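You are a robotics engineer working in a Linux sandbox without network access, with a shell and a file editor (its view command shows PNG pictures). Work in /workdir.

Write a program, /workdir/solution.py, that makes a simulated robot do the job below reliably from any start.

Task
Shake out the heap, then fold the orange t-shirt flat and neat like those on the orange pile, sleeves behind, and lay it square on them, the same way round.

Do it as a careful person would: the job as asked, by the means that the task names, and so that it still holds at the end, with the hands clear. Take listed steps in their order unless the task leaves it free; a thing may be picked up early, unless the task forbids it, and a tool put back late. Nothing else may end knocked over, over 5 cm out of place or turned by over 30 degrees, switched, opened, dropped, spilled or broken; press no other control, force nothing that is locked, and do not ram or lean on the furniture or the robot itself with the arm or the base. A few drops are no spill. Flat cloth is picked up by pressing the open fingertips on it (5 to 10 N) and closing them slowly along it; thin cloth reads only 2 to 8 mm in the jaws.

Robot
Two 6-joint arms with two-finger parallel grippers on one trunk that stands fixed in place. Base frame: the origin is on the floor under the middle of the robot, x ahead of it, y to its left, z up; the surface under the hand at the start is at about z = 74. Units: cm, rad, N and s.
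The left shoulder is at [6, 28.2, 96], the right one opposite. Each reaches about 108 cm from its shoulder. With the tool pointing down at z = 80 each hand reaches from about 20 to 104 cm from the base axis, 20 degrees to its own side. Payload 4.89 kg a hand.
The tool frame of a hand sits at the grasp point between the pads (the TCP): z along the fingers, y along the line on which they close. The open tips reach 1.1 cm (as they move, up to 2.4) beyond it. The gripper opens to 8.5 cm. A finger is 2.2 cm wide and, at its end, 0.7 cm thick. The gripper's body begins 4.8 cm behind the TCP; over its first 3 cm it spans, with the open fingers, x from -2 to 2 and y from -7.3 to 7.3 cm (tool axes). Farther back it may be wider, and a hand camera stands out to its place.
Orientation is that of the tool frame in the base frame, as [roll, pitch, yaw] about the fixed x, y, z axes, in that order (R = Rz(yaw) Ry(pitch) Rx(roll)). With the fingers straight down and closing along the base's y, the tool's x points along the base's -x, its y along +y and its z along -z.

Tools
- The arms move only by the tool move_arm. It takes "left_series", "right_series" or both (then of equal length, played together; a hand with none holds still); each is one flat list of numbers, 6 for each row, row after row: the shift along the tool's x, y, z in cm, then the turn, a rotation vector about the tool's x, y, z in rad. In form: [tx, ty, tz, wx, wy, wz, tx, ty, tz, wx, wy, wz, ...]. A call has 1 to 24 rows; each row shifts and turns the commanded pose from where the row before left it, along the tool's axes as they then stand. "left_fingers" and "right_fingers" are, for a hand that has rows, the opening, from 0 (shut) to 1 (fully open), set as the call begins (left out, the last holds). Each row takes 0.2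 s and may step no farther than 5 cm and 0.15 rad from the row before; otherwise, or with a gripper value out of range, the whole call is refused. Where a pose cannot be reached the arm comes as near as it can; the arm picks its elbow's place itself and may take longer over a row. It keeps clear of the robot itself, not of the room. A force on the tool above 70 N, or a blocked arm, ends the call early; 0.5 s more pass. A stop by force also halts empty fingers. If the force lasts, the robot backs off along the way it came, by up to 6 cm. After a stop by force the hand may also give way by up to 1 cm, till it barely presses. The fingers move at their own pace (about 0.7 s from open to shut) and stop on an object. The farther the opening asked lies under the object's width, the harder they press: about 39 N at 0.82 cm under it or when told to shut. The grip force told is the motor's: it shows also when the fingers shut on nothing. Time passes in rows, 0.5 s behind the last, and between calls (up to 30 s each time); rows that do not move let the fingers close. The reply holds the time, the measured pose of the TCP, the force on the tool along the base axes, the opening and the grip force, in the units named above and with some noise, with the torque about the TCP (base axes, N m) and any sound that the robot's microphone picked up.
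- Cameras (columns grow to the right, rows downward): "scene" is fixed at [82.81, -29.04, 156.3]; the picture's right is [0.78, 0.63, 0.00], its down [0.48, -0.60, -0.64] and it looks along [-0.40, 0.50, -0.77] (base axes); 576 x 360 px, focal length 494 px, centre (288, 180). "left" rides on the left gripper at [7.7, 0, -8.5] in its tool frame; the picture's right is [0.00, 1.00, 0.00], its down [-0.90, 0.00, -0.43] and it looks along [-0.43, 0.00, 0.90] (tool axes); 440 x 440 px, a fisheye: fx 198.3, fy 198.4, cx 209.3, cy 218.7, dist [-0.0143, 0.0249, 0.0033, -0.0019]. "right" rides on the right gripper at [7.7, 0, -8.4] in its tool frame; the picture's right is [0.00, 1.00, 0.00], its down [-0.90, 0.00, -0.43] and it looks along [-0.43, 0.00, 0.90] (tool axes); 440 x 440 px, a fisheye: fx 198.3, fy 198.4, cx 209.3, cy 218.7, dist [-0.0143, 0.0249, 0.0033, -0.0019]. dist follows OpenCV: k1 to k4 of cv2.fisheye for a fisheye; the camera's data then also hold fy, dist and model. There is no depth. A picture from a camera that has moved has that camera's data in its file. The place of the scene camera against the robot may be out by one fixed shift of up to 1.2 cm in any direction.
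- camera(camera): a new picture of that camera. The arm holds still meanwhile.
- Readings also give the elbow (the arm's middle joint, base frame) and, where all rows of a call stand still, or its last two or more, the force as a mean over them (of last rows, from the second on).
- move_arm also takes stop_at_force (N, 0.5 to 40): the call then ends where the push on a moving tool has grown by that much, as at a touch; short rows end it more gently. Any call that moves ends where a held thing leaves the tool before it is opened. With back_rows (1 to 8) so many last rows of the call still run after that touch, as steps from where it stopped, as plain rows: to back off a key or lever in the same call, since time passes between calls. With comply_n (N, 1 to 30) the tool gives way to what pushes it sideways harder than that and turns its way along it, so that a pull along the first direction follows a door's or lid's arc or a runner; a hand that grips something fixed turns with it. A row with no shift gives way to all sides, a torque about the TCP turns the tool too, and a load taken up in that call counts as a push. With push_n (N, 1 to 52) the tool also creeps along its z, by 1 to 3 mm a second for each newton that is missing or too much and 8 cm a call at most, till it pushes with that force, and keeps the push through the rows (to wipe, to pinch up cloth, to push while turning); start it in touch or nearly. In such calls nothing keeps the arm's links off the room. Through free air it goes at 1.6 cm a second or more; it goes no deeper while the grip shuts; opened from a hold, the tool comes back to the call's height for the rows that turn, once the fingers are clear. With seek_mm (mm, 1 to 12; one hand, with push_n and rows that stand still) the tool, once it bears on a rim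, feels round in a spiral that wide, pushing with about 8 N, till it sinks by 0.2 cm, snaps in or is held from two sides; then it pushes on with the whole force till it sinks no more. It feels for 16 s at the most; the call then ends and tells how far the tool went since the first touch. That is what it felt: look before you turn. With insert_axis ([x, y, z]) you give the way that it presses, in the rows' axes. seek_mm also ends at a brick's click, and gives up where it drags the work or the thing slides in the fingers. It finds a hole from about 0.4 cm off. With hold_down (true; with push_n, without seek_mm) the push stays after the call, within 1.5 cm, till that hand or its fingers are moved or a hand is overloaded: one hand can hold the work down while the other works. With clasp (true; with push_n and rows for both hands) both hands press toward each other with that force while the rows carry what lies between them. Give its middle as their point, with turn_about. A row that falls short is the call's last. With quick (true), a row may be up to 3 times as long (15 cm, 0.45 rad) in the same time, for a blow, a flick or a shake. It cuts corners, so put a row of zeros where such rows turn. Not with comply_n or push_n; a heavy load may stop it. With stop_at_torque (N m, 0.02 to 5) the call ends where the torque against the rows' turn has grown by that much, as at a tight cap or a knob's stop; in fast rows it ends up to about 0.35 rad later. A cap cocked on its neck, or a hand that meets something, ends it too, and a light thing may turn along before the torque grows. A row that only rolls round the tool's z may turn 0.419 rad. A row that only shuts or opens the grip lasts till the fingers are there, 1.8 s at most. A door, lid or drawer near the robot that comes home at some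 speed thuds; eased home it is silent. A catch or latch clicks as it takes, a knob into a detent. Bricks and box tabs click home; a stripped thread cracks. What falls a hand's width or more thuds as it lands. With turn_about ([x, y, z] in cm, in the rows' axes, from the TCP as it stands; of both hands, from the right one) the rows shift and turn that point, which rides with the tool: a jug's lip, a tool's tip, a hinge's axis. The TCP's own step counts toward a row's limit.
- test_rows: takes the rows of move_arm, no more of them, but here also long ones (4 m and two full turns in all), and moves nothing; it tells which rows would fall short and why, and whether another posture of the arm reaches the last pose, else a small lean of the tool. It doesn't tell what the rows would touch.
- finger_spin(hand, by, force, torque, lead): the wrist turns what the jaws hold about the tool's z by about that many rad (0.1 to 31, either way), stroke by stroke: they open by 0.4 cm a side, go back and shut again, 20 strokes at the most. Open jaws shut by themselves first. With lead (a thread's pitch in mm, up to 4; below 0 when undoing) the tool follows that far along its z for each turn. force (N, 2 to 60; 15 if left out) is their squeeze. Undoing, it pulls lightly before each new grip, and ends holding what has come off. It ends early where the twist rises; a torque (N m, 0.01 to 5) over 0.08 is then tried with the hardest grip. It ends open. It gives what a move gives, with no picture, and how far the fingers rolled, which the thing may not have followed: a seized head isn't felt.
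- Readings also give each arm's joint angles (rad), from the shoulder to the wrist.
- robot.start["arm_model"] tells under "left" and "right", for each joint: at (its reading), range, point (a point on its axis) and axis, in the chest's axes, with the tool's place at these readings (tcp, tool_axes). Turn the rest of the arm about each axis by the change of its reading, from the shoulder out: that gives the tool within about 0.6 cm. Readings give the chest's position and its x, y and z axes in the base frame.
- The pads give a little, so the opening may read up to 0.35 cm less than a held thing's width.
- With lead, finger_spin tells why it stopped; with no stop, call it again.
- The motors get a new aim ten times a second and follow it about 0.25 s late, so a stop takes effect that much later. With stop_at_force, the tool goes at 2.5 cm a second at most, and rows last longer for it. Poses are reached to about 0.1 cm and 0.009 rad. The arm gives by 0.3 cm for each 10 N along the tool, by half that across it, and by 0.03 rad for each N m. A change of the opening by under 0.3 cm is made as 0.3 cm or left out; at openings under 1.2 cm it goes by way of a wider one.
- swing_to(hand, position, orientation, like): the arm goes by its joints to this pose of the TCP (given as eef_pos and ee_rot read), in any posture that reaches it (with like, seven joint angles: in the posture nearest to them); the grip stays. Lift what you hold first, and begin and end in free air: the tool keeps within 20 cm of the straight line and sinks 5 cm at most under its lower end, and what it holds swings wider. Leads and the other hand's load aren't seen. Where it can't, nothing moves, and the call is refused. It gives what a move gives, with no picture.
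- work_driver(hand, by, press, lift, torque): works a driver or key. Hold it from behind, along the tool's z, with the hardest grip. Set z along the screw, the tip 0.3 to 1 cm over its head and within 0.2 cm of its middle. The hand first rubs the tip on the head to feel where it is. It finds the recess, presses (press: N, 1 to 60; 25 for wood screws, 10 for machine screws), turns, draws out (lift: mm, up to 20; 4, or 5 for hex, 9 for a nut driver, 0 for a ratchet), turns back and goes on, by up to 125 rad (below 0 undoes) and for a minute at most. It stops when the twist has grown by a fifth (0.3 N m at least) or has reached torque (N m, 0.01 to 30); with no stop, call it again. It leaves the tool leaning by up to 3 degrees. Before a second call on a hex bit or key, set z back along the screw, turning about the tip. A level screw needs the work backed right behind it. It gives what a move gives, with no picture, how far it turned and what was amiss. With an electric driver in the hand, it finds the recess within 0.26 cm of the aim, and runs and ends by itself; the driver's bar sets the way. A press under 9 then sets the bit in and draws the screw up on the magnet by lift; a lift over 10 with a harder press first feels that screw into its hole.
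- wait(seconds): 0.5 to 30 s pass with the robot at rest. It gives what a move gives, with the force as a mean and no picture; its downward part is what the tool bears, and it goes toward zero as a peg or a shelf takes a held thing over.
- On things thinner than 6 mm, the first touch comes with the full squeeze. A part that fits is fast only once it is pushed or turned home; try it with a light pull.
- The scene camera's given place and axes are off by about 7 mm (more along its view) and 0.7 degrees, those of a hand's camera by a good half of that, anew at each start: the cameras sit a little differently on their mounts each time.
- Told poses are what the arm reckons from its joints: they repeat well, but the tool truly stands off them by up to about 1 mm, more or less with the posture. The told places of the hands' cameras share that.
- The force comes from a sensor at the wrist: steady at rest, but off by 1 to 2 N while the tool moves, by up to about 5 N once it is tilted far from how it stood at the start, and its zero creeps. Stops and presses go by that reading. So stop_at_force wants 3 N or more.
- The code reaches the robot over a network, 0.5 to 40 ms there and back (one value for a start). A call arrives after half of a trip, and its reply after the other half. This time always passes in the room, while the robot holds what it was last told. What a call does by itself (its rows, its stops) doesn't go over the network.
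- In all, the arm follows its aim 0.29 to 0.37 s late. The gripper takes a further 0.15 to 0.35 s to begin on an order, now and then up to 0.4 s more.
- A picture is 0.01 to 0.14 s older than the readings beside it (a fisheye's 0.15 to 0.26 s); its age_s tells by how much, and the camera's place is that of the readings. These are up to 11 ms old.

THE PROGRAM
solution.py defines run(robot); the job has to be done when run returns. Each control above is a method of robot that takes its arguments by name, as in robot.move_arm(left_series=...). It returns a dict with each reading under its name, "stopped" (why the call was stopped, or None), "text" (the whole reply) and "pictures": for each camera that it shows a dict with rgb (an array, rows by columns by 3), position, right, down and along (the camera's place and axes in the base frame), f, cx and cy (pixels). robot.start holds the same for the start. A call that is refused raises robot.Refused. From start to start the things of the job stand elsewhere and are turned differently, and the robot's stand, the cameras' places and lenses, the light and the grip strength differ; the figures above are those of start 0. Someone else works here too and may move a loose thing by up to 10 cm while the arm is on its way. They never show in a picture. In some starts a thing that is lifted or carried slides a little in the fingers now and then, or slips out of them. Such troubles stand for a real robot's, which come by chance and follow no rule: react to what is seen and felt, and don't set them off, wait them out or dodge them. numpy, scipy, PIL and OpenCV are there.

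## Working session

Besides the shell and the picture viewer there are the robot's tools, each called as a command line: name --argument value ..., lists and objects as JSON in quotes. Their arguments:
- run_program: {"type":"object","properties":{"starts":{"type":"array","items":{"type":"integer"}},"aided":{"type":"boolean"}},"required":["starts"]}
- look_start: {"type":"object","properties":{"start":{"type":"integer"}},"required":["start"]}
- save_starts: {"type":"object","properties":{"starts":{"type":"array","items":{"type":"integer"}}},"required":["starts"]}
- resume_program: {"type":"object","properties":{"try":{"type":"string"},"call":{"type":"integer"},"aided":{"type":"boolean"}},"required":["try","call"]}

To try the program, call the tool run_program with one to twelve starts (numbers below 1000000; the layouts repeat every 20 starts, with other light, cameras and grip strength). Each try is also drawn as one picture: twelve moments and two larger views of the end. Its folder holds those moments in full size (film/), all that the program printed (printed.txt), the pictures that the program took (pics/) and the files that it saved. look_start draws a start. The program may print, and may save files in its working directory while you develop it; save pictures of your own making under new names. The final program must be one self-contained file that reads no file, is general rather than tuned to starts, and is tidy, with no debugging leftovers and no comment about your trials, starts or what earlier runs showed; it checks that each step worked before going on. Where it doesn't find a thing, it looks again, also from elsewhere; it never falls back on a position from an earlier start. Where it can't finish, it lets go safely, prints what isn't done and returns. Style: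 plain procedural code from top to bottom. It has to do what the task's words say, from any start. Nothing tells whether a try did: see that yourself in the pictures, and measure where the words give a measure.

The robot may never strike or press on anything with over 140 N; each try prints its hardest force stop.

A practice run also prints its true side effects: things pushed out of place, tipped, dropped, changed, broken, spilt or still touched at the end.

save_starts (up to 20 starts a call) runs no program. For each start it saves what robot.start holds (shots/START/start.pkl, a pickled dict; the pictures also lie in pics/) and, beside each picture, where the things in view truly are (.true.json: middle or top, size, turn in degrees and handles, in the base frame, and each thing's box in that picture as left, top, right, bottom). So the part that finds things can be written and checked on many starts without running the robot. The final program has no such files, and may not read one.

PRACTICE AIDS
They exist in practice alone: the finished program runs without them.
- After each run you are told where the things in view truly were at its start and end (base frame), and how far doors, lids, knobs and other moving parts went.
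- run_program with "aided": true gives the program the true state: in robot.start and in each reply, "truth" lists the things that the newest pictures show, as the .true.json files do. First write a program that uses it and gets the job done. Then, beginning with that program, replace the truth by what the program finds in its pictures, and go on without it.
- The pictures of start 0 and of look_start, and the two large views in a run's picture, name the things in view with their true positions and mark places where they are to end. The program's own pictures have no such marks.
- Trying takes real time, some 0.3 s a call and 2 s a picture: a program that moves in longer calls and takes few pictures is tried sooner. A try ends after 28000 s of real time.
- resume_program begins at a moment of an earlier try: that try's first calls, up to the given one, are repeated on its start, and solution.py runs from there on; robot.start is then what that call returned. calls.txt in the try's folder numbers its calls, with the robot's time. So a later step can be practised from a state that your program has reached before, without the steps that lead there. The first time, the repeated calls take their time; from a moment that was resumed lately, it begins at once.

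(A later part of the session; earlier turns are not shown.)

```bash
cd /workdir && sed -n 1,520p core.py
```

```text
"""Shake out a heaped orange t-shirt, fold it and lay it on the pile of folded ones."""
import cv2
import numpy as np
from scipy.ndimage import map_coordinates
from scipy.optimize import least_squares
from scipy.spatial.transform import Rotation

HANDS = ("left", "right")
SIDE = {"left": 1, "right": -1}
TABLE = 74.0
FULL_GAP = 8.5
EMPTY_GAP = 0.08

# The top-down map of the table: its first cell, its cell size and its cells' places.
MAP_ORIGIN = np.array([12.0, -55.0])
CELL = 0.25
MAP_XY = MAP_ORIGIN + CELL * np.stack(np.mgrid[0:400, 0:520], -1)

# The spread-out shirt, measured from the middle of its hem.
HALF_WIDTH = 15.7
LENGTH = 43.0
FOLD_LINE = 10.0
PACKET_LENGTH = 23.0
NECK = np.array([[41.3, 0.0], [41.4, 2.0], [41.9, 3.7], [42.5, 5.0], [41.5, 6.3], [40.6, 7.5]])
TOP_EDGE = np.array([[41.3, 0.0], [42.4, 5.3], [40.6, 7.5], [39.7, 9.4], [38.8, 12.0]])

state = {}


class Setback(Exception):
    """A step did not work out."""


# ---------------------------------------------------------------- geometry

def unit(v):
    return np.asarray(v, float) / (np.linalg.norm(v) + 1e-9)


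def across(v):
    """The level direction a quarter turn to the left of v."""
    return np.array([-v[1], v[0]])


def axes_of(along):
    return np.array([along, across(along)])


def heading(v):
    return np.degrees(np.arctan2(v[1], v[0]))


def at_height(xy, z):
    return np.array([xy[0], xy[1], z], float)


def tool_down(yaw=0.0, lean=(0.0, 0.0)):
    """Fingers down and turned by yaw; then pointed toward the level vector lean, by its length in degrees."""
    tilt = Rotation.from_rotvec(np.radians([lean[1], -lean[0], 0.0]))
    return (tilt * Rotation.from_euler("z", yaw, degrees=True)).as_matrix() @ np.diag([-1.0, 1.0, -1.0])


def tip_reach(gap):
    """How far the fingertips stand beyond the TCP at this opening."""
    return np.sqrt(5.715 ** 2 - (gap / 2 - 0.55) ** 2) - 3.29


def tips_at(xy, height, axes, gap=0.0):
    """The pose with the fingertips' middle over xy and their lowest corner at this height over the table."""
    drop = 1.1 * abs(axes[2, 0]) + (gap / 2 + 0.7) * abs(axes[2, 1])
    return at_height(xy, TABLE + height + drop) - tip_reach(gap) * axes[:, 2], axes


# ---------------------------------------------------------------- motion

def reading(hand, name):
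    return np.array(state["reply"][f"{hand}_{name}"], float)


def measured_pose(hand):
    return reading(hand, "eef_pos"), Rotation.from_euler("xyz", reading(hand, "ee_rot")).as_matrix()


def turn_between(a, b):
    return Rotation.from_matrix(a.T @ b).as_rotvec()


def play(tracks, gaps=None, **options):
    """Send each hand through its list of poses, one pose a row."""
    count = len(next(iter(tracks.values())))
    for first in range(0, count, 24):
        call = dict(options)
        for hand, track in tracks.items():
            place, axes = state["aim"][hand]
            rows = []
            for next_place, next_axes in track[first:first + 24]:
                rows += [*(axes.T @ (next_place - place)), *turn_between(axes, next_axes)]
                place, axes = next_place, next_axes
            call[f"{hand}_series"] = [float(v) for v in rows]
            state["aim"][hand] = place, axes
            if gaps and hand in gaps:
                call[f"{hand}_fingers"] = float(gaps[hand] / FULL_GAP)
        state["reply"] = state["robot"].move_arm(**call)
        stopped = state["reply"]["stopped"]
        short = False
        for hand in tracks:
            place, axes = measured_pose(hand)
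            missed = "out of reach" in state["reply"]["text"] and np.linalg.norm(place - state["aim"][hand][0]) > 0.6
            if missed:
                print("MISSED", hand, state["aim"][hand][0].round(1), place, state["reply"]["text"].replace("\n", " | "))
            if stopped or missed or "push_n" in options:
                state["aim"][hand] = place, axes
            short |= missed
        if stopped or short:
            state["aim"].update({hand: measured_pose(hand) for hand in tracks})
            raise Setback(f"a move ended early ({stopped or 'out of reach'})")


def pose_numbers(hand, pose):
    """A pose as place, yaw and lean, with the yaw in the range that this hand's wrist covers."""
    place, axes = pose
    lean = unit(axes[:2, 2]) * np.degrees(np.arccos(np.clip(-axes[2, 2], -1, 1)))
    yaw = heading(-(tool_down() @ tool_down(0, lean).T @ axes)[:2, 0])
    return np.array([*place, (yaw + 35 * SIDE[hand] + 180) % 360 - 180 - 35 * SIDE[hand], *lean])


def move(ways, gaps=None, step=4.5, **options):
    """Move the hands together in straight lines through their poses, step cm a row at most."""
    turn = min(24, 2.2 * step) if step > 5 else 8
    if step > 5:
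        options["quick"] = True
    stops = {hand: [pose_numbers(hand, pose) for pose in [state["aim"][hand], *way]] for hand, way in ways.items()}
    legs = np.diff(list(stops.values()), axis=1)
    swing = np.linalg.norm(legs[..., 4:], axis=-1)
    sizes = np.maximum(np.linalg.norm(legs[..., :3], axis=-1) / step, np.hypot(abs(legs[..., 3]) + 0.6 * swing, swing) / turn)
    counts = np.maximum(np.ceil(sizes.max(0)), 1).astype(int)
    play({hand: [(row[:3], tool_down(row[3], row[4:])) for start, end, count in zip(stop, stop[1:], counts)
                 for row in np.linspace(start, end, count + 1)[1:]] for hand, stop in stops.items()}, gaps, **options)


def travel(poses, gaps=None):
    """Take both hands through free air to their poses, keeping them apart on the way."""
    ways = {hand: [] for hand in HANDS}
    for pair in (state["aim"], poses):
        apart = pair["left"][0] - pair["right"][0]
        room = 26 - np.linalg.norm(apart[:2])
        if room > 2:
            for hand in HANDS:
                ways[hand].append((pair[hand][0] + SIDE[hand] * room / 2 * at_height(unit(apart[:2]), 0) + (0, 0, 3), pair[hand][1]))
    move({hand: ways[hand] + [poses[hand]] for hand in HANDS}, gaps, step=9)


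def shifted(hand, shift):
    place, axes = state["aim"][hand]
    return place + shift, axes


def set_fingers(hands, gap, **options):
    play({hand: [state["aim"][hand]] for hand in hands}, {hand: gap for hand in hands}, **options)


def holding(hand):
    return reading(hand, "finger_gap") > EMPTY_GAP


def check_hold(hands):
    for hand in hands:
        if not holding(hand):
            raise Setback(f"the {hand} hand holds no cloth")


def pinch(grips, gap=4.2):
    """Press the open fingertips on the cloth at each hand's (place, axes) and close them along it."""
    gaps = {hand: gap for hand in grips}
    travel({hand: tips_at(xy, 12, axes, gap) for hand, (xy, axes) in grips.items()}, gaps)
    move({hand: [tips_at(xy, 1.8, axes, gap), tips_at(xy, 0.4, axes, gap)] for hand, (xy, axes) in grips.items()})
    trace("down")
    set_fingers(grips, 0, push_n=6)
    trace("shut")
    check_hold(grips)


# ---------------------------------------------------------------- vision

def picture(camera):
    return state["robot"].camera(camera=camera)["pictures"][camera]


def project(pic, points):
    """The pixels of points in a hand camera's picture, and whether each is in view ahead of the fingers."""
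    rays = points - np.asarray(pic["position"])
    x, y, z = (rays @ np.asarray(pic[name]) for name in ("right", "down", "along"))
    radius = np.hypot(x, y) + 1e-9
    angle = np.arctan2(radius, z)
    scale = angle * np.polyval([*pic["dist"][::-1], 1.0], angle ** 2) / radius
    pixels = np.stack([pic["cx"] + pic["f"] * scale * x, pic["cy"] + pic["fy"] * scale * y], -1)
    inside = np.all((pixels > 3) & (pixels < np.array(pic["rgb"].shape[1::-1]) - 4), -1)
    return pixels.astype(np.float32), inside & (angle < 1.03) & (y < 0.1 * z)


def disc(radius):
    size = 2 * int(round(radius / CELL)) + 1
    return cv2.getStructuringElement(cv2.MORPH_ELLIPSE, (size, size))


def morph(mask, operation, radius):
    return cv2.morphologyEx(mask.astype(np.uint8), operation, disc(radius)) > 0


def depth_inside(mask):
    """Each cell's distance from the mask's outline in cm, negative outside."""
    inner, outer = (cv2.distanceTransform(m.astype(np.uint8), cv2.DIST_L2, 5) for m in (mask, ~mask))
    return CELL * np.where(mask, inner - 0.5, 0.5 - outer)


def outlines(mask):
    return cv2.findContours(mask.astype(np.uint8), cv2.RETR_EXTERNAL, cv2.CHAIN_APPROX_NONE)[0]


def filled(contours):
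    return cv2.drawContours(np.zeros(MAP_XY.shape[:2], np.uint8), contours, -1, 1, cv2.FILLED) > 0


def sample(layer, xy):
    """A map layer's values at these places."""
    cells = (np.asarray(xy) - MAP_ORIGIN) / CELL
    return map_coordinates(layer, cells.reshape(-1, 2).T, float, order=1, mode="nearest").reshape(cells.shape[:-1])


def top_view(pic, height):
    """What a picture shows on the level at this height over the table, as map layers."""
    pixels, seen = project(pic, np.dstack([MAP_XY, np.full(MAP_XY.shape[:2], TABLE + height)]))
    rgb = cv2.remap(cv2.GaussianBlur(pic["rgb"], (0, 0), 0.6).astype(np.float32), pixels, None, cv2.INTER_LINEAR) + 2
    red, yellow = np.log(rgb[..., 0] / rgb[..., 1]), np.log(rgb[..., 1] / rgb[..., 2])
    grey = seen & (abs(red) < 0.15) & (abs(yellow) < 0.2) & (rgb[..., 1] > 50) & (rgb.max(-1) < 245)
    if grey.any():
        red, yellow = red - np.median(red[grey]), yellow - np.median(yellow[grey])
    orange = seen & (red > np.where(rgb[..., 0] > 240, 0.2, 0.33)) & (red > 0.75 * yellow) & (yellow > 0.12)
    orange = morph(orange, cv2.MORPH_OPEN, 0.25)
    cloth = filled(outlines(morph(orange, cv2.MORPH_CLOSE, 1.0)))
    pale = seen & ~orange
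    if orange.any():
        pale &= rgb[..., 1] > 1.35 * np.median(rgb[..., 1][orange])
    coloured = morph(seen & (red + yellow > 0.19) & (rgb[..., 0] > 25), cv2.MORPH_OPEN, 0.75)
    return {"seen": seen, "depth": depth_inside(cloth), "pale": pale, "coloured": coloured}


def merged_view(pics, height):
    """The mean of several pictures' top views."""
    views = [top_view(pic, height) for pic in pics]
    count = sum(view["seen"].astype(float) for view in views)
    depth = sum(np.clip(view["depth"], -3, 3) * view["seen"] for view in views) / np.maximum(count, 1)
    return {"seen": count > 0, "cloth": (depth > 0) & (count > 0),
            "pale": np.any([view["pale"] for view in views], 0),
            "coloured": (count > 0) & np.all([view["coloured"] | ~view["seen"] for view in views], 0)}


def patches(view):
    """The separate pieces of orange cloth in a view, largest first."""
    found = sorted(outlines(view["cloth"]), key=cv2.contourArea, reverse=True)
    return [filled([contour]) for contour in found if cv2.contourArea(contour) * CELL ** 2 > 80]


def outline(mask):
    return MAP_ORIGIN + CELL * max(outlines(mask), key=len)[:, 0, ::-1]


def area(mask):
    return mask.sum() * CELL ** 2


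def squareness(mask):
    hull = cv2.convexHull(outline(mask).astype(np.float32))
    return cv2.contourArea(hull) / np.prod(cv2.minAreaRect(hull)[1])


def corners(mask):
    """The places where the outline juts out, each with the share of its surroundings that is cloth."""
    edge = outline(mask)
    kernel = disc(4.5).astype(np.float32)
    share = sample(cv2.filter2D(mask.astype(np.float32), -1, kernel / kernel.sum()), edge)
    found = []
    for i in np.argsort(share):
        near = np.linalg.norm(edge - edge[i], axis=1) < 3.5
        if share[i] < 0.44 and share[i] <= share[near].min() and all(np.linalg.norm(edge[i] - p) > 3.5 for p, _ in found):
            found.append((edge[i], share[i]))
    return found


def grip_point(mask, corner, radius=2.8):
    """A place just inside a corner of the cloth."""
    return MAP_XY[mask & (np.linalg.norm(MAP_XY - corner, axis=-1) < radius)].mean(0)


def hem_candidates(mask):
    """Straight ends of the hem's width between square corners, as (misfit, middle, direction into the cloth)."""
    depth = depth_inside(mask)
    shape = np.array([[0, w] for w in np.linspace(-14, 14, 11)]
                     + [[u, side * HALF_WIDTH] for u in np.linspace(1.5, 16, 6) for side in (-1, 1)])
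    points = [p for p, _ in corners(mask)]
    found = []
    for i, p in enumerate(points):
        for q in points[:i]:
            if not 26 < np.linalg.norm(p - q) < 35:
                continue
            middle, inward = (p + q) / 2, across(unit(p - q))
            if sample(depth, middle + 6 * inward) < sample(depth, middle - 6 * inward):
                inward = -inward
            misfit = abs(sample(depth, middle + shape @ [inward, across(inward)])).mean()
            found.append((misfit, middle, inward, p, q))
    return sorted(found, key=lambda candidate: candidate[0])


def top_misfit(mask, middle, inward):
    """How far the outline lies from where a spread-out shirt with this hem has its shoulders and neck."""
    shape = np.vstack([TOP_EDGE, TOP_EDGE[1:] * (1, -1)])
    return abs(sample(depth_inside(mask), middle + shape @ [inward, across(inward)])).mean()


def hull_of(mask):
    return filled([cv2.convexHull(max(outlines(mask), key=len))])


def print_of(view, mask):
    return view["pale"] & morph(hull_of(mask), cv2.MORPH_ERODE, 1.0)


def face_up(view, mask, middle, inward):
    """Whether the print shows where a shirt with this hem has it."""
    local = (MAP_XY[print_of(view, mask)] - middle) @ axes_of(inward).T
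    shown = ((abs(local[:, 0] - 22) < 5) & (abs(local[:, 1]) < 7)).sum() * CELL ** 2
    print("  print", shown)
    return shown > 33


# ---------------------------------------------------------------- looking round

def look_down(middle, spread=13.0, height=42.0, pitch=0.0):
    """Hold both hands over a place, fingers open, and take their pictures."""
    axes = tool_down(0, (pitch, 0))
    travel({hand: (at_height(middle + (8.5, SIDE[hand] * spread), TABLE + height), axes) for hand in HANDS},
           {hand: FULL_GAP for hand in HANDS})
    move({hand: [state["aim"][hand]] for hand in HANDS})
    return [picture(hand) for hand in HANDS]


def find_work_place(view, shirt):
    """The middle of the roomiest bare stretch of table that both arms reach well."""
    blocked = (view["coloured"] & ~morph(shirt, cv2.MORPH_DILATE, 3.0)) | ~view["seen"]
    room = -depth_inside(blocked)
    xs, ys = np.meshgrid(np.arange(54.0, 61.0), np.arange(-12.0, 18.0))
    middles = np.stack([xs.ravel(), ys.ravel()], -1)
    spine = np.array([[x, 0] for x in np.arange(-4.0, 19.0, 2)])
    clearance = sample(room, middles[:, None] + spine).min(1)
    return middles[np.argmax(clearance - 0.02 * abs(middles[:, 1]) - 0.05 * abs(middles[:, 0] - 56))]


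def look_at_table():
    """Find the heap, the pile and a place to work."""
    for middle, spread, height in (((56, 3), 18, 44), ((62, 8), 26, 40), ((50, 0), 14, 50)):
        pics = look_down(np.array(middle, float), spread, height)
        move({"left": [(state["aim"]["left"][0], tool_down(0, (16, 0)))]}, step=10)
        view = merged_view(pics + [picture("left")], 2.0)
        found = sorted(patches(view)[:2], key=squareness)
        if len(found) == 2 and squareness(found[1]) > 0.87:
            state["pile"] = MAP_XY[found[1]].mean(0)
            state["work"] = find_work_place(view, found[0])
            return pics
    raise Setback("the heap and the pile were not both found")


def find_shirt(pics, height=0.8):
    view = merged_view(pics, height)
    found = [mask for mask in patches(view) if np.linalg.norm(MAP_XY[mask].mean(0) - state["pile"]) > 16]
    if not found:
        raise Setback("the shirt is not in view")
    return view, found[0]


# ---------------------------------------------------------------- shaking out

def pair_pose(middle, half, height, lean=20.0, line=(0.0, 1.0), tilt=(0.0, 0.0)):
    """Both hands' poses for holding cloth stretched along a line, which runs from the right hand to the left."""
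    line = np.asarray(line)
    poses = {}
    for hand in HANDS:
        xy = middle + SIDE[hand] * half * line
        strain = max(1.2 * (xy[0] - 74), 2.5 * (np.linalg.norm(xy - (6, 28.2 * SIDE[hand])) - 77))
        forward = np.array([np.clip(strain + 0.45 * height, 0, 28), 0.0])
        poses[hand] = tips_at(xy, height, tool_down(heading(line) + state["grip_yaw"][hand], forward + tilt - SIDE[hand] * lean * line))
    return poses


def pinch_pair(left, right):
    """Pinch the cloth at two places, across the line between them. Returns that line's middle, half length and direction."""
    middle, line, half = (left + right) / 2, unit(left - right), np.linalg.norm(left - right) / 2
    outward = {"left": 180, "right": 0}
    state["grip_yaw"] = {hand: yaw + 180 * (np.cos(np.radians(heading(line) + yaw)) < -0.6) for hand, yaw in outward.items()}
    poses = pair_pose(middle, half, 0, pinch_lean(half), line)
    pinch({hand: (xy, poses[hand][1]) for hand, xy in zip(HANDS, (left, right))})
    return middle, half, line


def pinch_lean(half):
    return 20 if half < 13 else 8


def move_pair(poses, **options):
    move({hand: [pose[hand] for pose in poses] for hand in HANDS}, **options)


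def pull_between_hands():
    return (reading("right", "wrist_force")[1] - reading("left", "wrist_force")[1]) / 2


def stretch(middle, half, height):
    """Move the hands apart until the cloth between them pulls. Returns half the distance at which it is just taut."""
    slack, pull = pull_between_hands(), 0.0
    while half < 27 and pull < 1.8:
        half += 1.7
        move_pair([pair_pose(middle, half, height, 35)])
        pull = pull_between_hands() - slack
        print("  half %.1f pull %.1f" % (half, pull))
    check_hold(HANDS)
    return half - np.clip((pull - 1.0) / 2.5, 0.0, 1.7)


def hang_up(left, right, hang, height, slack=1.0):
    """Lift the cloth by two places and turn it across the robot's front. Returns half the hands' distance."""
    middle, half, line = pinch_pair(left, right)
    lean = pinch_lean(half)
    rising = [pair_pose(middle, half, 4, lean, line)]
    half = max(half - slack, 6.5)
    for part in np.linspace(0, 1, 7)[1:]:
        angle = np.radians(90 + min(1, 1.3 * (1 - part)) * ((heading(line) + 90) % 360 - 180))
        rising.append(pair_pose(middle + (hang - middle) * part, half, 4 + (height - 4) * min(1, 1.25 * part),
                                lean + (35 - lean) * part, (np.cos(angle), np.sin(angle))))
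    move_pair(rising, step=6)
    check_hold(HANDS)
    trace("lifted")
    return half


def shake(hang, half, height):
    """Shake the hanging cloth."""
    flicks = [pair_pose(hang + (x, 0), half - 0.4, height + z, 35) for x, z in ((3, 7), (3, 7), (-3, -4), (-3, -4))]
    move_pair(flicks * 2 + [pair_pose(hang, half, height, 35)], step=14.5)
    check_hold(HANDS)
    trace("shaken")


def let_go(middle, half, draw):
    check_hold(HANDS)
    set_fingers(HANDS, 3.5)
    move_pair([pair_pose(middle + (1.5 * draw, 0), half + 1, 10, 10)], step=9)


def shake_and_lay(first, second, body=None, turn_over=False):
    """Shake the cloth out by two places and draw it over the table. Returns the direction in which the hands drew.

    body is the direction in which the cloth lies from the two places; with it, the same face comes up again
    unless turn_over is set.
    """
    middle, line = (first + second) / 2, unit(first - second)
    left, right = (first, second) if line[1] + 0.012 * (middle[1] - 3) * line[0] > 0 else (second, first)
    draw = 1.0 if body is None else np.sign(body @ across(left - right)) * (-1 if turn_over else 1)
    work, ahead = state["work"], np.array([draw, 0.0])
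    half = stretch(work - 6 * ahead, hang_up(left, right, work - 6 * ahead, 50), 50)
    shake(work - 6 * ahead, half, 50)
    move_pair([pair_pose(work + x * ahead, half, height, lean)
               for x, height, lean in ((-24, 47, 30), (-19, 39, 28), (16, 5, 15), (20, 1.2, 10))])
    let_go(work + 20 * ahead, half, draw)
    return ahead


def choose_grips(mask, last):
    """Two corners of crumpled cloth to lift it by."""
    found = corners(mask)
    if last is None:
        pairs = [(np.linalg.norm(p - q) - 15 * (a + b), p, q) for p, a in found for q, b in found]
    else:
        draw = last
        tail = max(found, key=lambda corner: -corner[0] @ draw - 25 * corner[1])[0]
        pairs = [(-abs(np.linalg.norm(tail - q) - 32) / 3 - 25 * b - 0.1 * (q @ draw), tail, q)
                 for q, b in found if np.linalg.norm(tail - q) > 17]
    return max(pairs, key=lambda pair: pair[0])[1:]


# ---------------------------------------------------------------- folding

def fit_body(mask, middle, inward):
    """The middle of the hem and the direction from there to the middle of the neck."""
    depth = depth_inside(mask)

    def hem_misfit(p):
        shape = np.array([[0, v] for v in np.linspace(-13, 13, 11)] + [[u, s * p[3]] for u in range(2, 20, 3) for s in (-1, 1)])
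        return sample(depth, p[:2] + shape @ axes_of((np.cos(p[2]), np.sin(p[2]))))

    hem = least_squares(hem_misfit, [*middle, np.arctan2(inward[1], inward[0]), HALF_WIDTH], loss="soft_l1", f_scale=0.3).x
    frame = axes_of((np.cos(hem[2]), np.sin(hem[2])))
    shape = np.vstack([NECK, NECK[1:] * (1, -1)])
    fits = [least_squares(lambda p: sample(depth, hem[:2] + (shape + p) @ frame), [0.1, v], loss="soft_l1", f_scale=0.3)
            for v in (-2.5, 0.1, 2.5)]
    best = min(fits, key=lambda fit: fit.cost)
    neck = hem[:2] + (NECK[0] + best.x) @ frame
    print("  fit hem", hem.round(2), "neck shift", best.x.round(2), "misfit %.2f" % abs(best.fun).mean())
    return hem[:2], neck


def outermost(mask, hem, along, direction, zone):
    """The place of the outline that lies farthest in a direction, within a zone; both in the shirt's own axes."""
    local = (outline(mask) - hem) @ axes_of(along).T
    local = local[zone(local[:, 0], local[:, 1])]
    return local[np.argmax(local @ direction)]


def fold_place():
    return np.array([54.0, state["work"][1]])
```

```bash
cd /workdir && sed -n 520,730p core.py; echo ------; cat dev.py; echo ------; cat m3.py; echo -----; cat res.py; echo ----; cat zoom.py; echo; cat devlib.py; ls runs
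```

```text
def fold_first_side(mask, hem, neck):
    """Hang the shirt from one fold line, so that this side falls behind, and draw it face down over the table."""
    along, work = unit(neck - hem), fold_place()
    top = outermost(mask, hem, along, (1, 0), lambda u, v: abs(v - FOLD_LINE) < 0.5)[0]
    left, right = hem + np.array([[1.6, FOLD_LINE], [top - 1.6, FOLD_LINE]]) @ axes_of(along)
    half = hang_up(left, right, work + (6, 0), 40, 0.0)
    shake(work + (6, 0), half, 40)
    move_pair([pair_pose(work + (x, 0), half, height, lean, tilt=(tilt, 0))
               for x, height, lean, tilt in ((20, 37, 28, 0), (16, 30, 25, 0), (-9, 5, 15, 8), (-13, 1.2, 10, 12))], step=3.5)
    let_go(work - (13, 0), half, -1)


def fit_folded_side(mask):
    """The hem's end of the first fold, the axes along and away from that fold, and its distance from the neck's middle."""
    depth, edge = depth_inside(mask), outline(mask)

    def frame(turn):
        return axes_of((np.sin(turn), -np.cos(turn)))

    shape = np.array([[u, 0] for u in range(3, 37, 3)] + [[0, w] for w in range(3, 22, 3)])
    guess = [np.percentile(edge[:, 0], 10), np.percentile(edge[:, 1], 92), 0.01]
    fit = least_squares(lambda p: sample(depth, p[:2] + shape @ frame(p[2])), guess, loss="soft_l1", f_scale=0.3)
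    corner, axes = fit.x[:2], frame(fit.x[2])
    neck = np.vstack([NECK, NECK[1:] * (1, -1)])
    fits = [least_squares(lambda p: sample(depth, corner + (neck + p) @ axes), [0.1, w], loss="soft_l1", f_scale=0.3)
            for w in (7, 9.3, 11.5)]
    best = min(fits, key=lambda fit: fit.cost)
    print("  fold fit", fit.x, "misfit %.2f" % abs(fit.fun).mean(), "neck", best.x, "misfit %.2f" % abs(best.fun).mean())
    return corner, axes, best.x[1]


def turn_over(grips, ends, over, rest, leans=None):
    """Pinch the cloth at each hand's grip and carry it in an arc to its end, in the direction over."""
    yaw = {hand: (heading(over) + 45 * SIDE[hand]) % 180 - 90 - 45 * SIDE[hand] for hand in HANDS}

    def axes(hand, part):
        return tool_down(yaw[hand], -30 * part * over + (leans[hand] if leans else 0))

    pinch({hand: (grips[hand], axes(hand, 0)) for hand in HANDS}, 3.6)
    ways = {}
    for hand in HANDS:
        span = ends[hand] - grips[hand]
        ways[hand] = [tips_at(grips[hand] + span * (1 - np.cos(np.pi * part)) / 2,
                              0.4 + (rest[hand] - 0.4) * part + 0.3 * np.linalg.norm(span) * np.sin(np.pi * part), axes(hand, part))
                      for part in np.linspace(0, 1, 13)[1:]]
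    move(ways, step=3.5)
    check_hold(HANDS)
    trace("over")
    [picture(c) for c in ("right", "scene")]
    set_fingers(HANDS, 3.0)
    move({hand: [shifted(hand, (*1.5 * over, 3)), tips_at(ends[hand] + 2 * over, 13, axes(hand, 0.3))] for hand in HANDS})


def fold_second_side(mask):
    """Turn the other side over onto the back, by its hem corner and its sleeve."""
    corner, axes, neck = fit_folded_side(mask)
    width = np.clip(2 * neck, 18.6, 19.8)
    local = (outline(mask) - corner) @ axes.T
    hem_edge = np.percentile(local[local[:, 0] < 6, 1], 90)
    tip = local[np.argmax(local @ (0.5, 1))]
    sleeve = (grip_point(mask, corner + tip @ axes, 3.2) - corner) @ axes.T
    places = {"left": np.array([1.8, hem_edge - 1.0]), "right": sleeve}
    print("  width", width, "hem", places["left"], "tip", tip, "sleeve", sleeve)
    slack = {"left": 1.0, "right": 2.0}
    turn_over({hand: corner + place @ axes for hand, place in places.items()},
              {hand: corner + (place[0], 2 * width + 4.0 - slack[hand] - place[1]) @ axes for hand, place in places.items()},
              -axes[1], {"left": 2.0, "right": 3.0})


def fold_in_half(mask):
    """Turn the hem over onto the collar."""
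    middle, size, turn = cv2.minAreaRect(outline(mask).astype(np.float32))
    along = axes_of((np.cos(np.radians(turn)), np.sin(np.radians(turn))))[np.argmax(size)]
    along *= -np.sign(along[1])
    axes = axes_of(along)
    local = (outline(mask) - middle) @ axes.T
    top, hem = local[:, 0].max(), np.median(local[(local[:, 0] < 0) & (abs(local[:, 1]) < 6), 0])
    low, high = np.percentile(local[local[:, 0] < hem + 5, 1], [8, 92])
    chest = np.percentile(local[abs(local[:, 0] - top + 9) < 4, 1], [10, 90])
    print("  strip", size, "hem", hem, low, high, "top", top, "chest", chest)
    start, half = hem + 2.6, (high - low) / 2 - 2.4
    end = 2 * (top - PACKET_LENGTH) - start - 2.5
    far = {hand: SIDE[hand] * (1 if middle[1] > 7 else -1) for hand in HANDS}
    turn_over({hand: middle + (start, (low + high) / 2 + far[hand] * half) @ axes for hand in HANDS},
              {hand: middle + (end, chest.mean() + far[hand] * half) @ axes for hand in HANDS}, along,
              {"left": 3.5, "right": 3.5}, {hand: (10 - 15 * far[hand]) * axes[1] for hand in HANDS})
    return along


def measure_packet(mask, along):
    """The middle of the packet's fold edge, the direction from there to its collar, its length and its width."""
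    depth, edge = depth_inside(mask), outline(mask)
    guess = [np.mean(np.percentile(edge @ across(along), [10, 90])), np.percentile(edge @ along, 5), 0.01, 9.2]

    def frame(turn):
        return axes_of((np.cos(turn), np.sin(turn))) @ axes_of(along)

    def misfit(p):
        shape = np.array([[0, v] for v in np.linspace(-7, 7, 8)] + [[u, s * p[3]] for u in range(2, 19, 2) for s in (-1, 1)])
        return sample(depth, p[0] * across(along) + p[1] * along + shape @ frame(p[2]))

    fit = least_squares(misfit, guess, loss="soft_l1", f_scale=0.3)
    start, axes = fit.x[0] * across(along) + fit.x[1] * along, frame(fit.x[2])
    local = (edge - start) @ axes.T
    print("  packet", start, axes[0], "length %.1f width %.1f misfit %.2f out %.1f" % (local[:, 0].max(), 2 * fit.x[3], abs(fit.fun).mean(), abs(local[:, 1]).max() - fit.x[3]))
    return start, axes[0], local[:, 0].max(), 2 * fit.x[3]


# ---------------------------------------------------------------- the pile

def rectangle(view, mask):
    """A folded shirt's middle, the direction from its print to its collar, its length and its width."""
    middle, size, turn = cv2.minAreaRect(cv2.convexHull(outline(mask).astype(np.float32)))
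    middle, sides = np.array(middle), axes_of((np.cos(np.radians(turn)), np.sin(np.radians(turn))))
    marks = MAP_XY[print_of(view, mask)]
    if len(marks) * CELL ** 2 < 8:
        raise Setback("the print does not show")
    offset = sides @ (middle - marks.mean(0))
    long = int(np.argmax(size if max(size) > 1.5 * min(size) else abs(offset)))
    return middle, sides[long] * np.sign(offset[long]), size[long] + CELL, size[1 - long] + CELL


def patch_at(view, place):
    found = patches(view)
    if not found:
        raise Setback("no orange cloth is in view")
    return min(found, key=lambda mask: np.linalg.norm(MAP_XY[mask].mean(0) - place))


def top_height(pics, place):
    """The height over the table at which two pictures agree best round a place."""
    spots = place + np.stack(np.mgrid[-8:8:0.25, -6:6:0.25], -1)
    heights = np.arange(1.0, 14.0, 0.2)
    likeness = []
    for height in heights:
        points = np.dstack([spots, np.full(spots.shape[:2], TABLE + height)])
        shots = [cv2.remap(pic["rgb"][..., 1].astype(np.float32), project(pic, points)[0], None, cv2.INTER_LINEAR) for pic in pics]
        likeness.append(np.corrcoef(shots[0].ravel(), shots[1].ravel())[0, 1])
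    return heights[np.argmax(likeness)]


def look_at_pile():
    """Two pictures of the pile from the left hand, and the height of its top."""
    pics = []
    for side in (-7, 7):
        spot = state["pile"] + (0, side)
        spot[0] = min(spot[0] - 7, 80)
        move({"left": [(at_height(spot, TABLE + 31), tool_down(0, (18, 0)))]}, {"left": FULL_GAP}, step=10)
        move({"left": [state["aim"]["left"]]})
        pics.append(picture("left"))
    height = top_height(pics, state["pile"])
    return merged_view(pics, height), height


def take_packet(edge, along):
    """Slide the left hand's lower finger under the middle of the fold edge and grip. Returns how deep it grips."""
    gap, axes = 6.5, tool_down(heading(along) + 90, 48 * along)
    upward = axes[:, 1] * np.sign(axes[2, 1])

    def finger_at(reach, height):
        return at_height(edge + reach * along, TABLE + height) - tip_reach(gap) * axes[:, 2] + (gap / 2 + 0.7) * upward, axes

    move({"left": [finger_at(-3, 12)]}, {"left": gap}, step=9)
    move({"left": [finger_at(-3, 1.5), finger_at(-2.5, 0.2), finger_at(-1.5, 0.0)]})
    trace("down")
    move({"left": [finger_at(2.5, 0.05)]}, step=1.0)
    trace("under")
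    play({"left": [shifted("left", (0, 0, 0.06 * k)) for k in range(1, 6)]}, {"left": 0})
    trace("gripped")
    check_hold(["left"])
    [picture(c) for c in ("left", "scene")]
    return (state["aim"]["left"][0][:2] + tip_reach(0) * axes[:2, 2] - edge) @ along


def lay_on_pile(edge, along, length, pile, top):
    """Lift the packet by its fold edge, carry it to the pile and draw it onto it, collar up."""
    centre, ahead, depth, _ = pile
    grip = take_packet(edge, along)
    print("  grip", grip)
    move({"left": [tips_at(edge + (grip + reach) * along, height, tool_down(heading(along) + 90, pitch * along))
                   for reach, height, pitch in ((3, 12, 30), (8, 20, 10), (8, 28, 0))]}, step=3)
    check_hold(["left"])
    trace("hanging")
    picture("scene")

    def over(reach, height, pitch, gap=0.0):
        """The pose with the fingertips at this reach from the place of the fold edge."""
        return tips_at(centre + (reach - length / 2) * ahead, top + height, tool_down(heading(ahead) - 90, pitch * ahead), gap)

    first, second, lead, late = state["variant"]
    move({"left": [over(2, 24, first * 0.7), over(length - lead, 22, first)]}, step=3)
    check_hold(["left"])
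    trace("over")
    [picture(c) for c in ("right", "scene")]
    move({"left": [over(length - lead - 0.5, 18.5, first), over(length - lead - late, 11, second)]}, step=2.5)
    trace("half")
    [picture(c) for c in ("right", "scene")]
    move({"left": [over(grip + 2, 3.5, 48), over(grip - 1.0, 0.5, 50, 4.2), over(grip - 0.2, 0.5, 50, 4.2)]}, step=2.5)
    trace("laid")
    [picture(c) for c in ("right", "scene")]
    check_hold(["left"])
    set_fingers(["left"], 4.2)
    move({"left": [over(-2, 0.8, 50, 4.2), over(-5, 12, 35)]}, step=3.5)
    picture("right")
------


def print(*a):
    with open("log.txt", "a") as f:
        f.write(" ".join(str(np.round(x, 2)) if isinstance(x, (float, np.ndarray)) else str(x) for x in a) + "\n")


def trace(tag):
    r = state["reply"]
    print(" ", tag, "t=%.1f" % r["time"], *["%s %s F%s gap %.2f" % (h[0], r[h + "_eef_pos"], r[h + "_wrist_force"], r[h + "_finger_gap"]) for h in HANDS])
    for t in r.get("truth") or []:
        if t["name"] == "orange t-shirt" and tag not in ("down", "shut"):
            print("      ", t["own_corners"], "neck", t["neck"], "open", t["lies_open"], "top", t["top_z"])


def begin(robot):
    state["robot"], state["reply"] = robot, robot.start
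    if "left_eef_pos" not in robot.start:
        state["reply"] = robot.wait(seconds=0.5)
    state["aim"] = {hand: measured_pose(hand) for hand in HANDS}


def run(robot):
    begin(robot)
    try:
        job(robot)
    except Exception:
        import traceback
        print("CRASH", traceback.format_exc()[-900:])
------


def spread_out(pics):
    last = None
    for attempt in range(5):
        view, mask = find_shirt(pics)
        hems = hem_candidates(mask)
        print("LOOK area %.0f" % area(mask), [round(float(h[0]), 2) for h in hems[:3]])
        trace("look")
        try:
            if hems and hems[0][0] < 1.3:
                _, middle, inward, p, q = hems[0]
                face = face_up(view, mask, middle, inward)
                top = top_misfit(mask, middle, inward)
                print("HEM", middle, inward, face, top)
                if top < 1.5 and face and abs(inward[0]) > 0.9:
                    return mask, *fit_body(mask, middle, inward)
                last = shake_and_lay(grip_point(mask, p), grip_point(mask, q), inward, not face)
            else:
                p, q = choose_grips(mask, last)
                print("GRIPS", p, q)
                last = shake_and_lay(grip_point(mask, p), grip_point(mask, q))
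        except Setback as e:
            print("SETBACK", e)
            set_fingers(HANDS, 4)
            move({h: [shifted(h, (0, 0, 8))] for h in HANDS})
            last = None
        pics = look_down(state["work"])


def job(robot):
    state["variant"] = [(25, 40, 2.5, 6), (25, 35, 3.5, 9), (40, 50, 4, 8)][int(round(robot.start["pictures"]["scene"]["position"][2])) % 3]
    print("variant", state["variant"])
    pics = look_at_table()
    work = fold_place()
    print("pile", state["pile"], "work", state["work"])
    fold_first_side(*spread_out(pics))
    view, mask = find_shirt(look_down(work, height=38))
    trace("side1")
    fold_second_side(mask)
    view, mask = find_shirt(look_down(work - (5, 0), height=36), 1.2)
    trace("side2")
    along = fold_in_half(mask)
    view, mask = find_shirt(look_down(work - (5, 10), height=32), 2.5)
    packet = measure_packet(mask, along)
    trace("packet")
    move({"right": [(np.array([80.0, -6, 94]), tool_down(90, (10, 45)))]}, step=10)
    pv, top = look_at_pile()
    pile = rectangle(pv, patch_at(pv, state["pile"]))
    print("PILE", *pile, top)
    lay_on_pile(*packet[:3], pile, top + 0.8)
    pv, top = look_at_pile()
    print("DONE", *rectangle(pv, patch_at(pv, state["pile"])), top)
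    trace("end")
-----
"""Per run: top views after side 1, side 2, half fold, and on the pile. usage: res.py runs/021_*"""
import sys, glob, re, cv2, numpy as np
from devlib import *
rows=[]
for d in sys.argv[1:]:
    log=open(d+'/log.txt').read()
    L=sorted(glob.glob(d+'/pics/*_left.png')); R=sorted(glob.glob(d+'/pics/*_right.png'))
    num=lambda f:int(f.split('/')[-1][:3])
    pairs=[l for l in L if any(0<num(r)-num(l)<=2 for r in R) and loadpic(l)['along'][2]<-0.85 and loadpic(l)['position'][0]<66]
    ims=[]
    for f,z,w in zip(pairs[-3:],(75,75.5,76.5),(48,26,26)):
        p=loadpic(f); c=p['position']; yc=c[1]-13
        if w==48: im=ortho(p,z,35,77,yc-25,yc+25,0.14)
        elif z==75.5: im=ortho(p,z,33,75,yc-25,yc+25,0.14)
        else: im=ortho(p,z,34,64,yc-15,yc+15,0.1)
        ims.append(cv2.resize(im,(im.shape[1]*300//im.shape[0],300)))
    m=re.search(r'PILE \[\s*([\d.]+)\s+([\d.]+)',log)
    if m:
        x,y=map(float,m.groups())
        for f in L[-2:]: ims.append(cv2.resize(ortho(loadpic(f),81.5,x-15,x+15,y-15,y+15,0.1),(300,300)))
    im=np.hstack(ims); im=cv2.copyMakeBorder(im,0,2,0,max(0,1620-im.shape[1]),0)[:,:1620]
    cv2.putText(im,d.split('/')[-1],(4,14),0,0.5,(0,255,255),1); rows.append(im)
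save('viz/r.png',np.vstack(rows))
----
import sys, cv2, numpy as np
from devlib import *
# usage: zoom.py x y z radius_px cols files...  (crops round a 3D point, upright)
P=np.array(list(map(float,sys.argv[1:4]))); r=int(sys.argv[4]); cols=int(sys.argv[5]); ims=[]
for f in sys.argv[6:]:
    p=loadpic(f); c=project(p,P); up=project(p,P+(0.3,0,1))-c
    M=cv2.getRotationMatrix2D((float(c[0]),float(c[1])),np.degrees(np.arctan2(up[0],-up[1])),240/r); M[:,2]+=240-c
    im=cv2.warpAffine(p['rgb'],M,(480,480),flags=cv2.INTER_CUBIC); cv2.putText(im,'/'.join(f.split('/')[1::2])[:-4],(4,14),0,0.45,(0,255,255),1); ims.append(im)
while len(ims)%cols: ims.append(np.zeros_like(ims[0]))
save('viz/z.png',np.vstack([np.hstack(ims[i:i+cols]) for i in range(0,len(ims),cols)]))

import numpy as np, cv2, pickle, json
def project(pic, P):
    P=np.asarray(P,float)-np.asarray(pic['position'])
    x=P@np.asarray(pic['right']); y=P@np.asarray(pic['down']); z=P@np.asarray(pic['along'])
    if 'dist' in pic:
        r=np.hypot(x,y)+1e-9; t=np.arctan2(r,z); k=pic['dist']; t2=t*t
        d=t*(1+t2*(k[0]+t2*(k[1]+t2*(k[2]+t2*k[3]))))
        d=np.where(t<1.4,d,10)
        return np.stack([pic['cx']+pic['f']*d*x/r, pic['cy']+pic['fy']*d*y/r],-1)
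    z=np.maximum(z,1e-3)
    return np.stack([pic['cx']+pic['f']*x/z, pic['cy']+pic['f']*y/z],-1)
def ortho(pic,z=74,x0=10,x1=115,y0=-75,y1=75,res=0.2):
    xs=np.arange(x1,x0,-res); ys=np.arange(y1,y0,-res)
    X,Y=np.meshgrid(xs,ys,indexing='ij')
    uv=project(pic,np.stack([X,Y,np.full_like(X,z)],-1)).astype(np.float32)
    return cv2.remap(pic['rgb'],uv[...,0],uv[...,1],cv2.INTER_CUBIC)
def grid(img,x0=10,x1=115,y0=-75,y1=75,res=0.2,step=10):
    img=img.copy()
    for x in range(int(np.ceil(x0/step))*step,int(x1)+1,step):
        r=int((x1-x)/res); cv2.line(img,(0,r),(12,r),(255,255,0),1); cv2.putText(img,str(x),(14,r+4),0,0.4,(255,255,0),1)
        for y in range(int(np.ceil(y0/step))*step,int(y1)+1,step):
            c=int((y1-y)/res); cv2.circle(img,(c,r),1,(0,255,255),-1)
    for y in range(int(np.ceil(y0/step))*step,int(y1)+1,step):
        c=int((y1-y)/res); cv2.putText(img,str(y),(c-10,12),0,0.4,(255,255,0),1)
    return img
def save(n,img): cv2.imwrite(n,np.ascontiguousarray(img[:,:,::-1]) if img.ndim==3 else img)
def loadpic(path):
    d=json.load(open(path[:-4]+'.json')); d={k:(np.array(v) if isinstance(v,list) else v) for k,v in d.items()}
    d['rgb']=cv2.imread(path)[:,:,::-1].copy(); return d
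002_start0
003_start0
003_start10
004_start0
005_start0
006_start0
007_start0
008_start0
011_start0
011_start1
011_start3
011_start9
012_start0
012_start3
013_start0
014_start0
014_start11
014_start13
014_start14
014_start2
014_start3
014_start4
014_start8
015_start0
016_start0
017_start0
018_start0
019_start0
020_start0
020_start11
020_start13
020_start16
020_start3
020_start4
021_start0
021_start13
021_start16
021_start3
021_start4
021_start7
```

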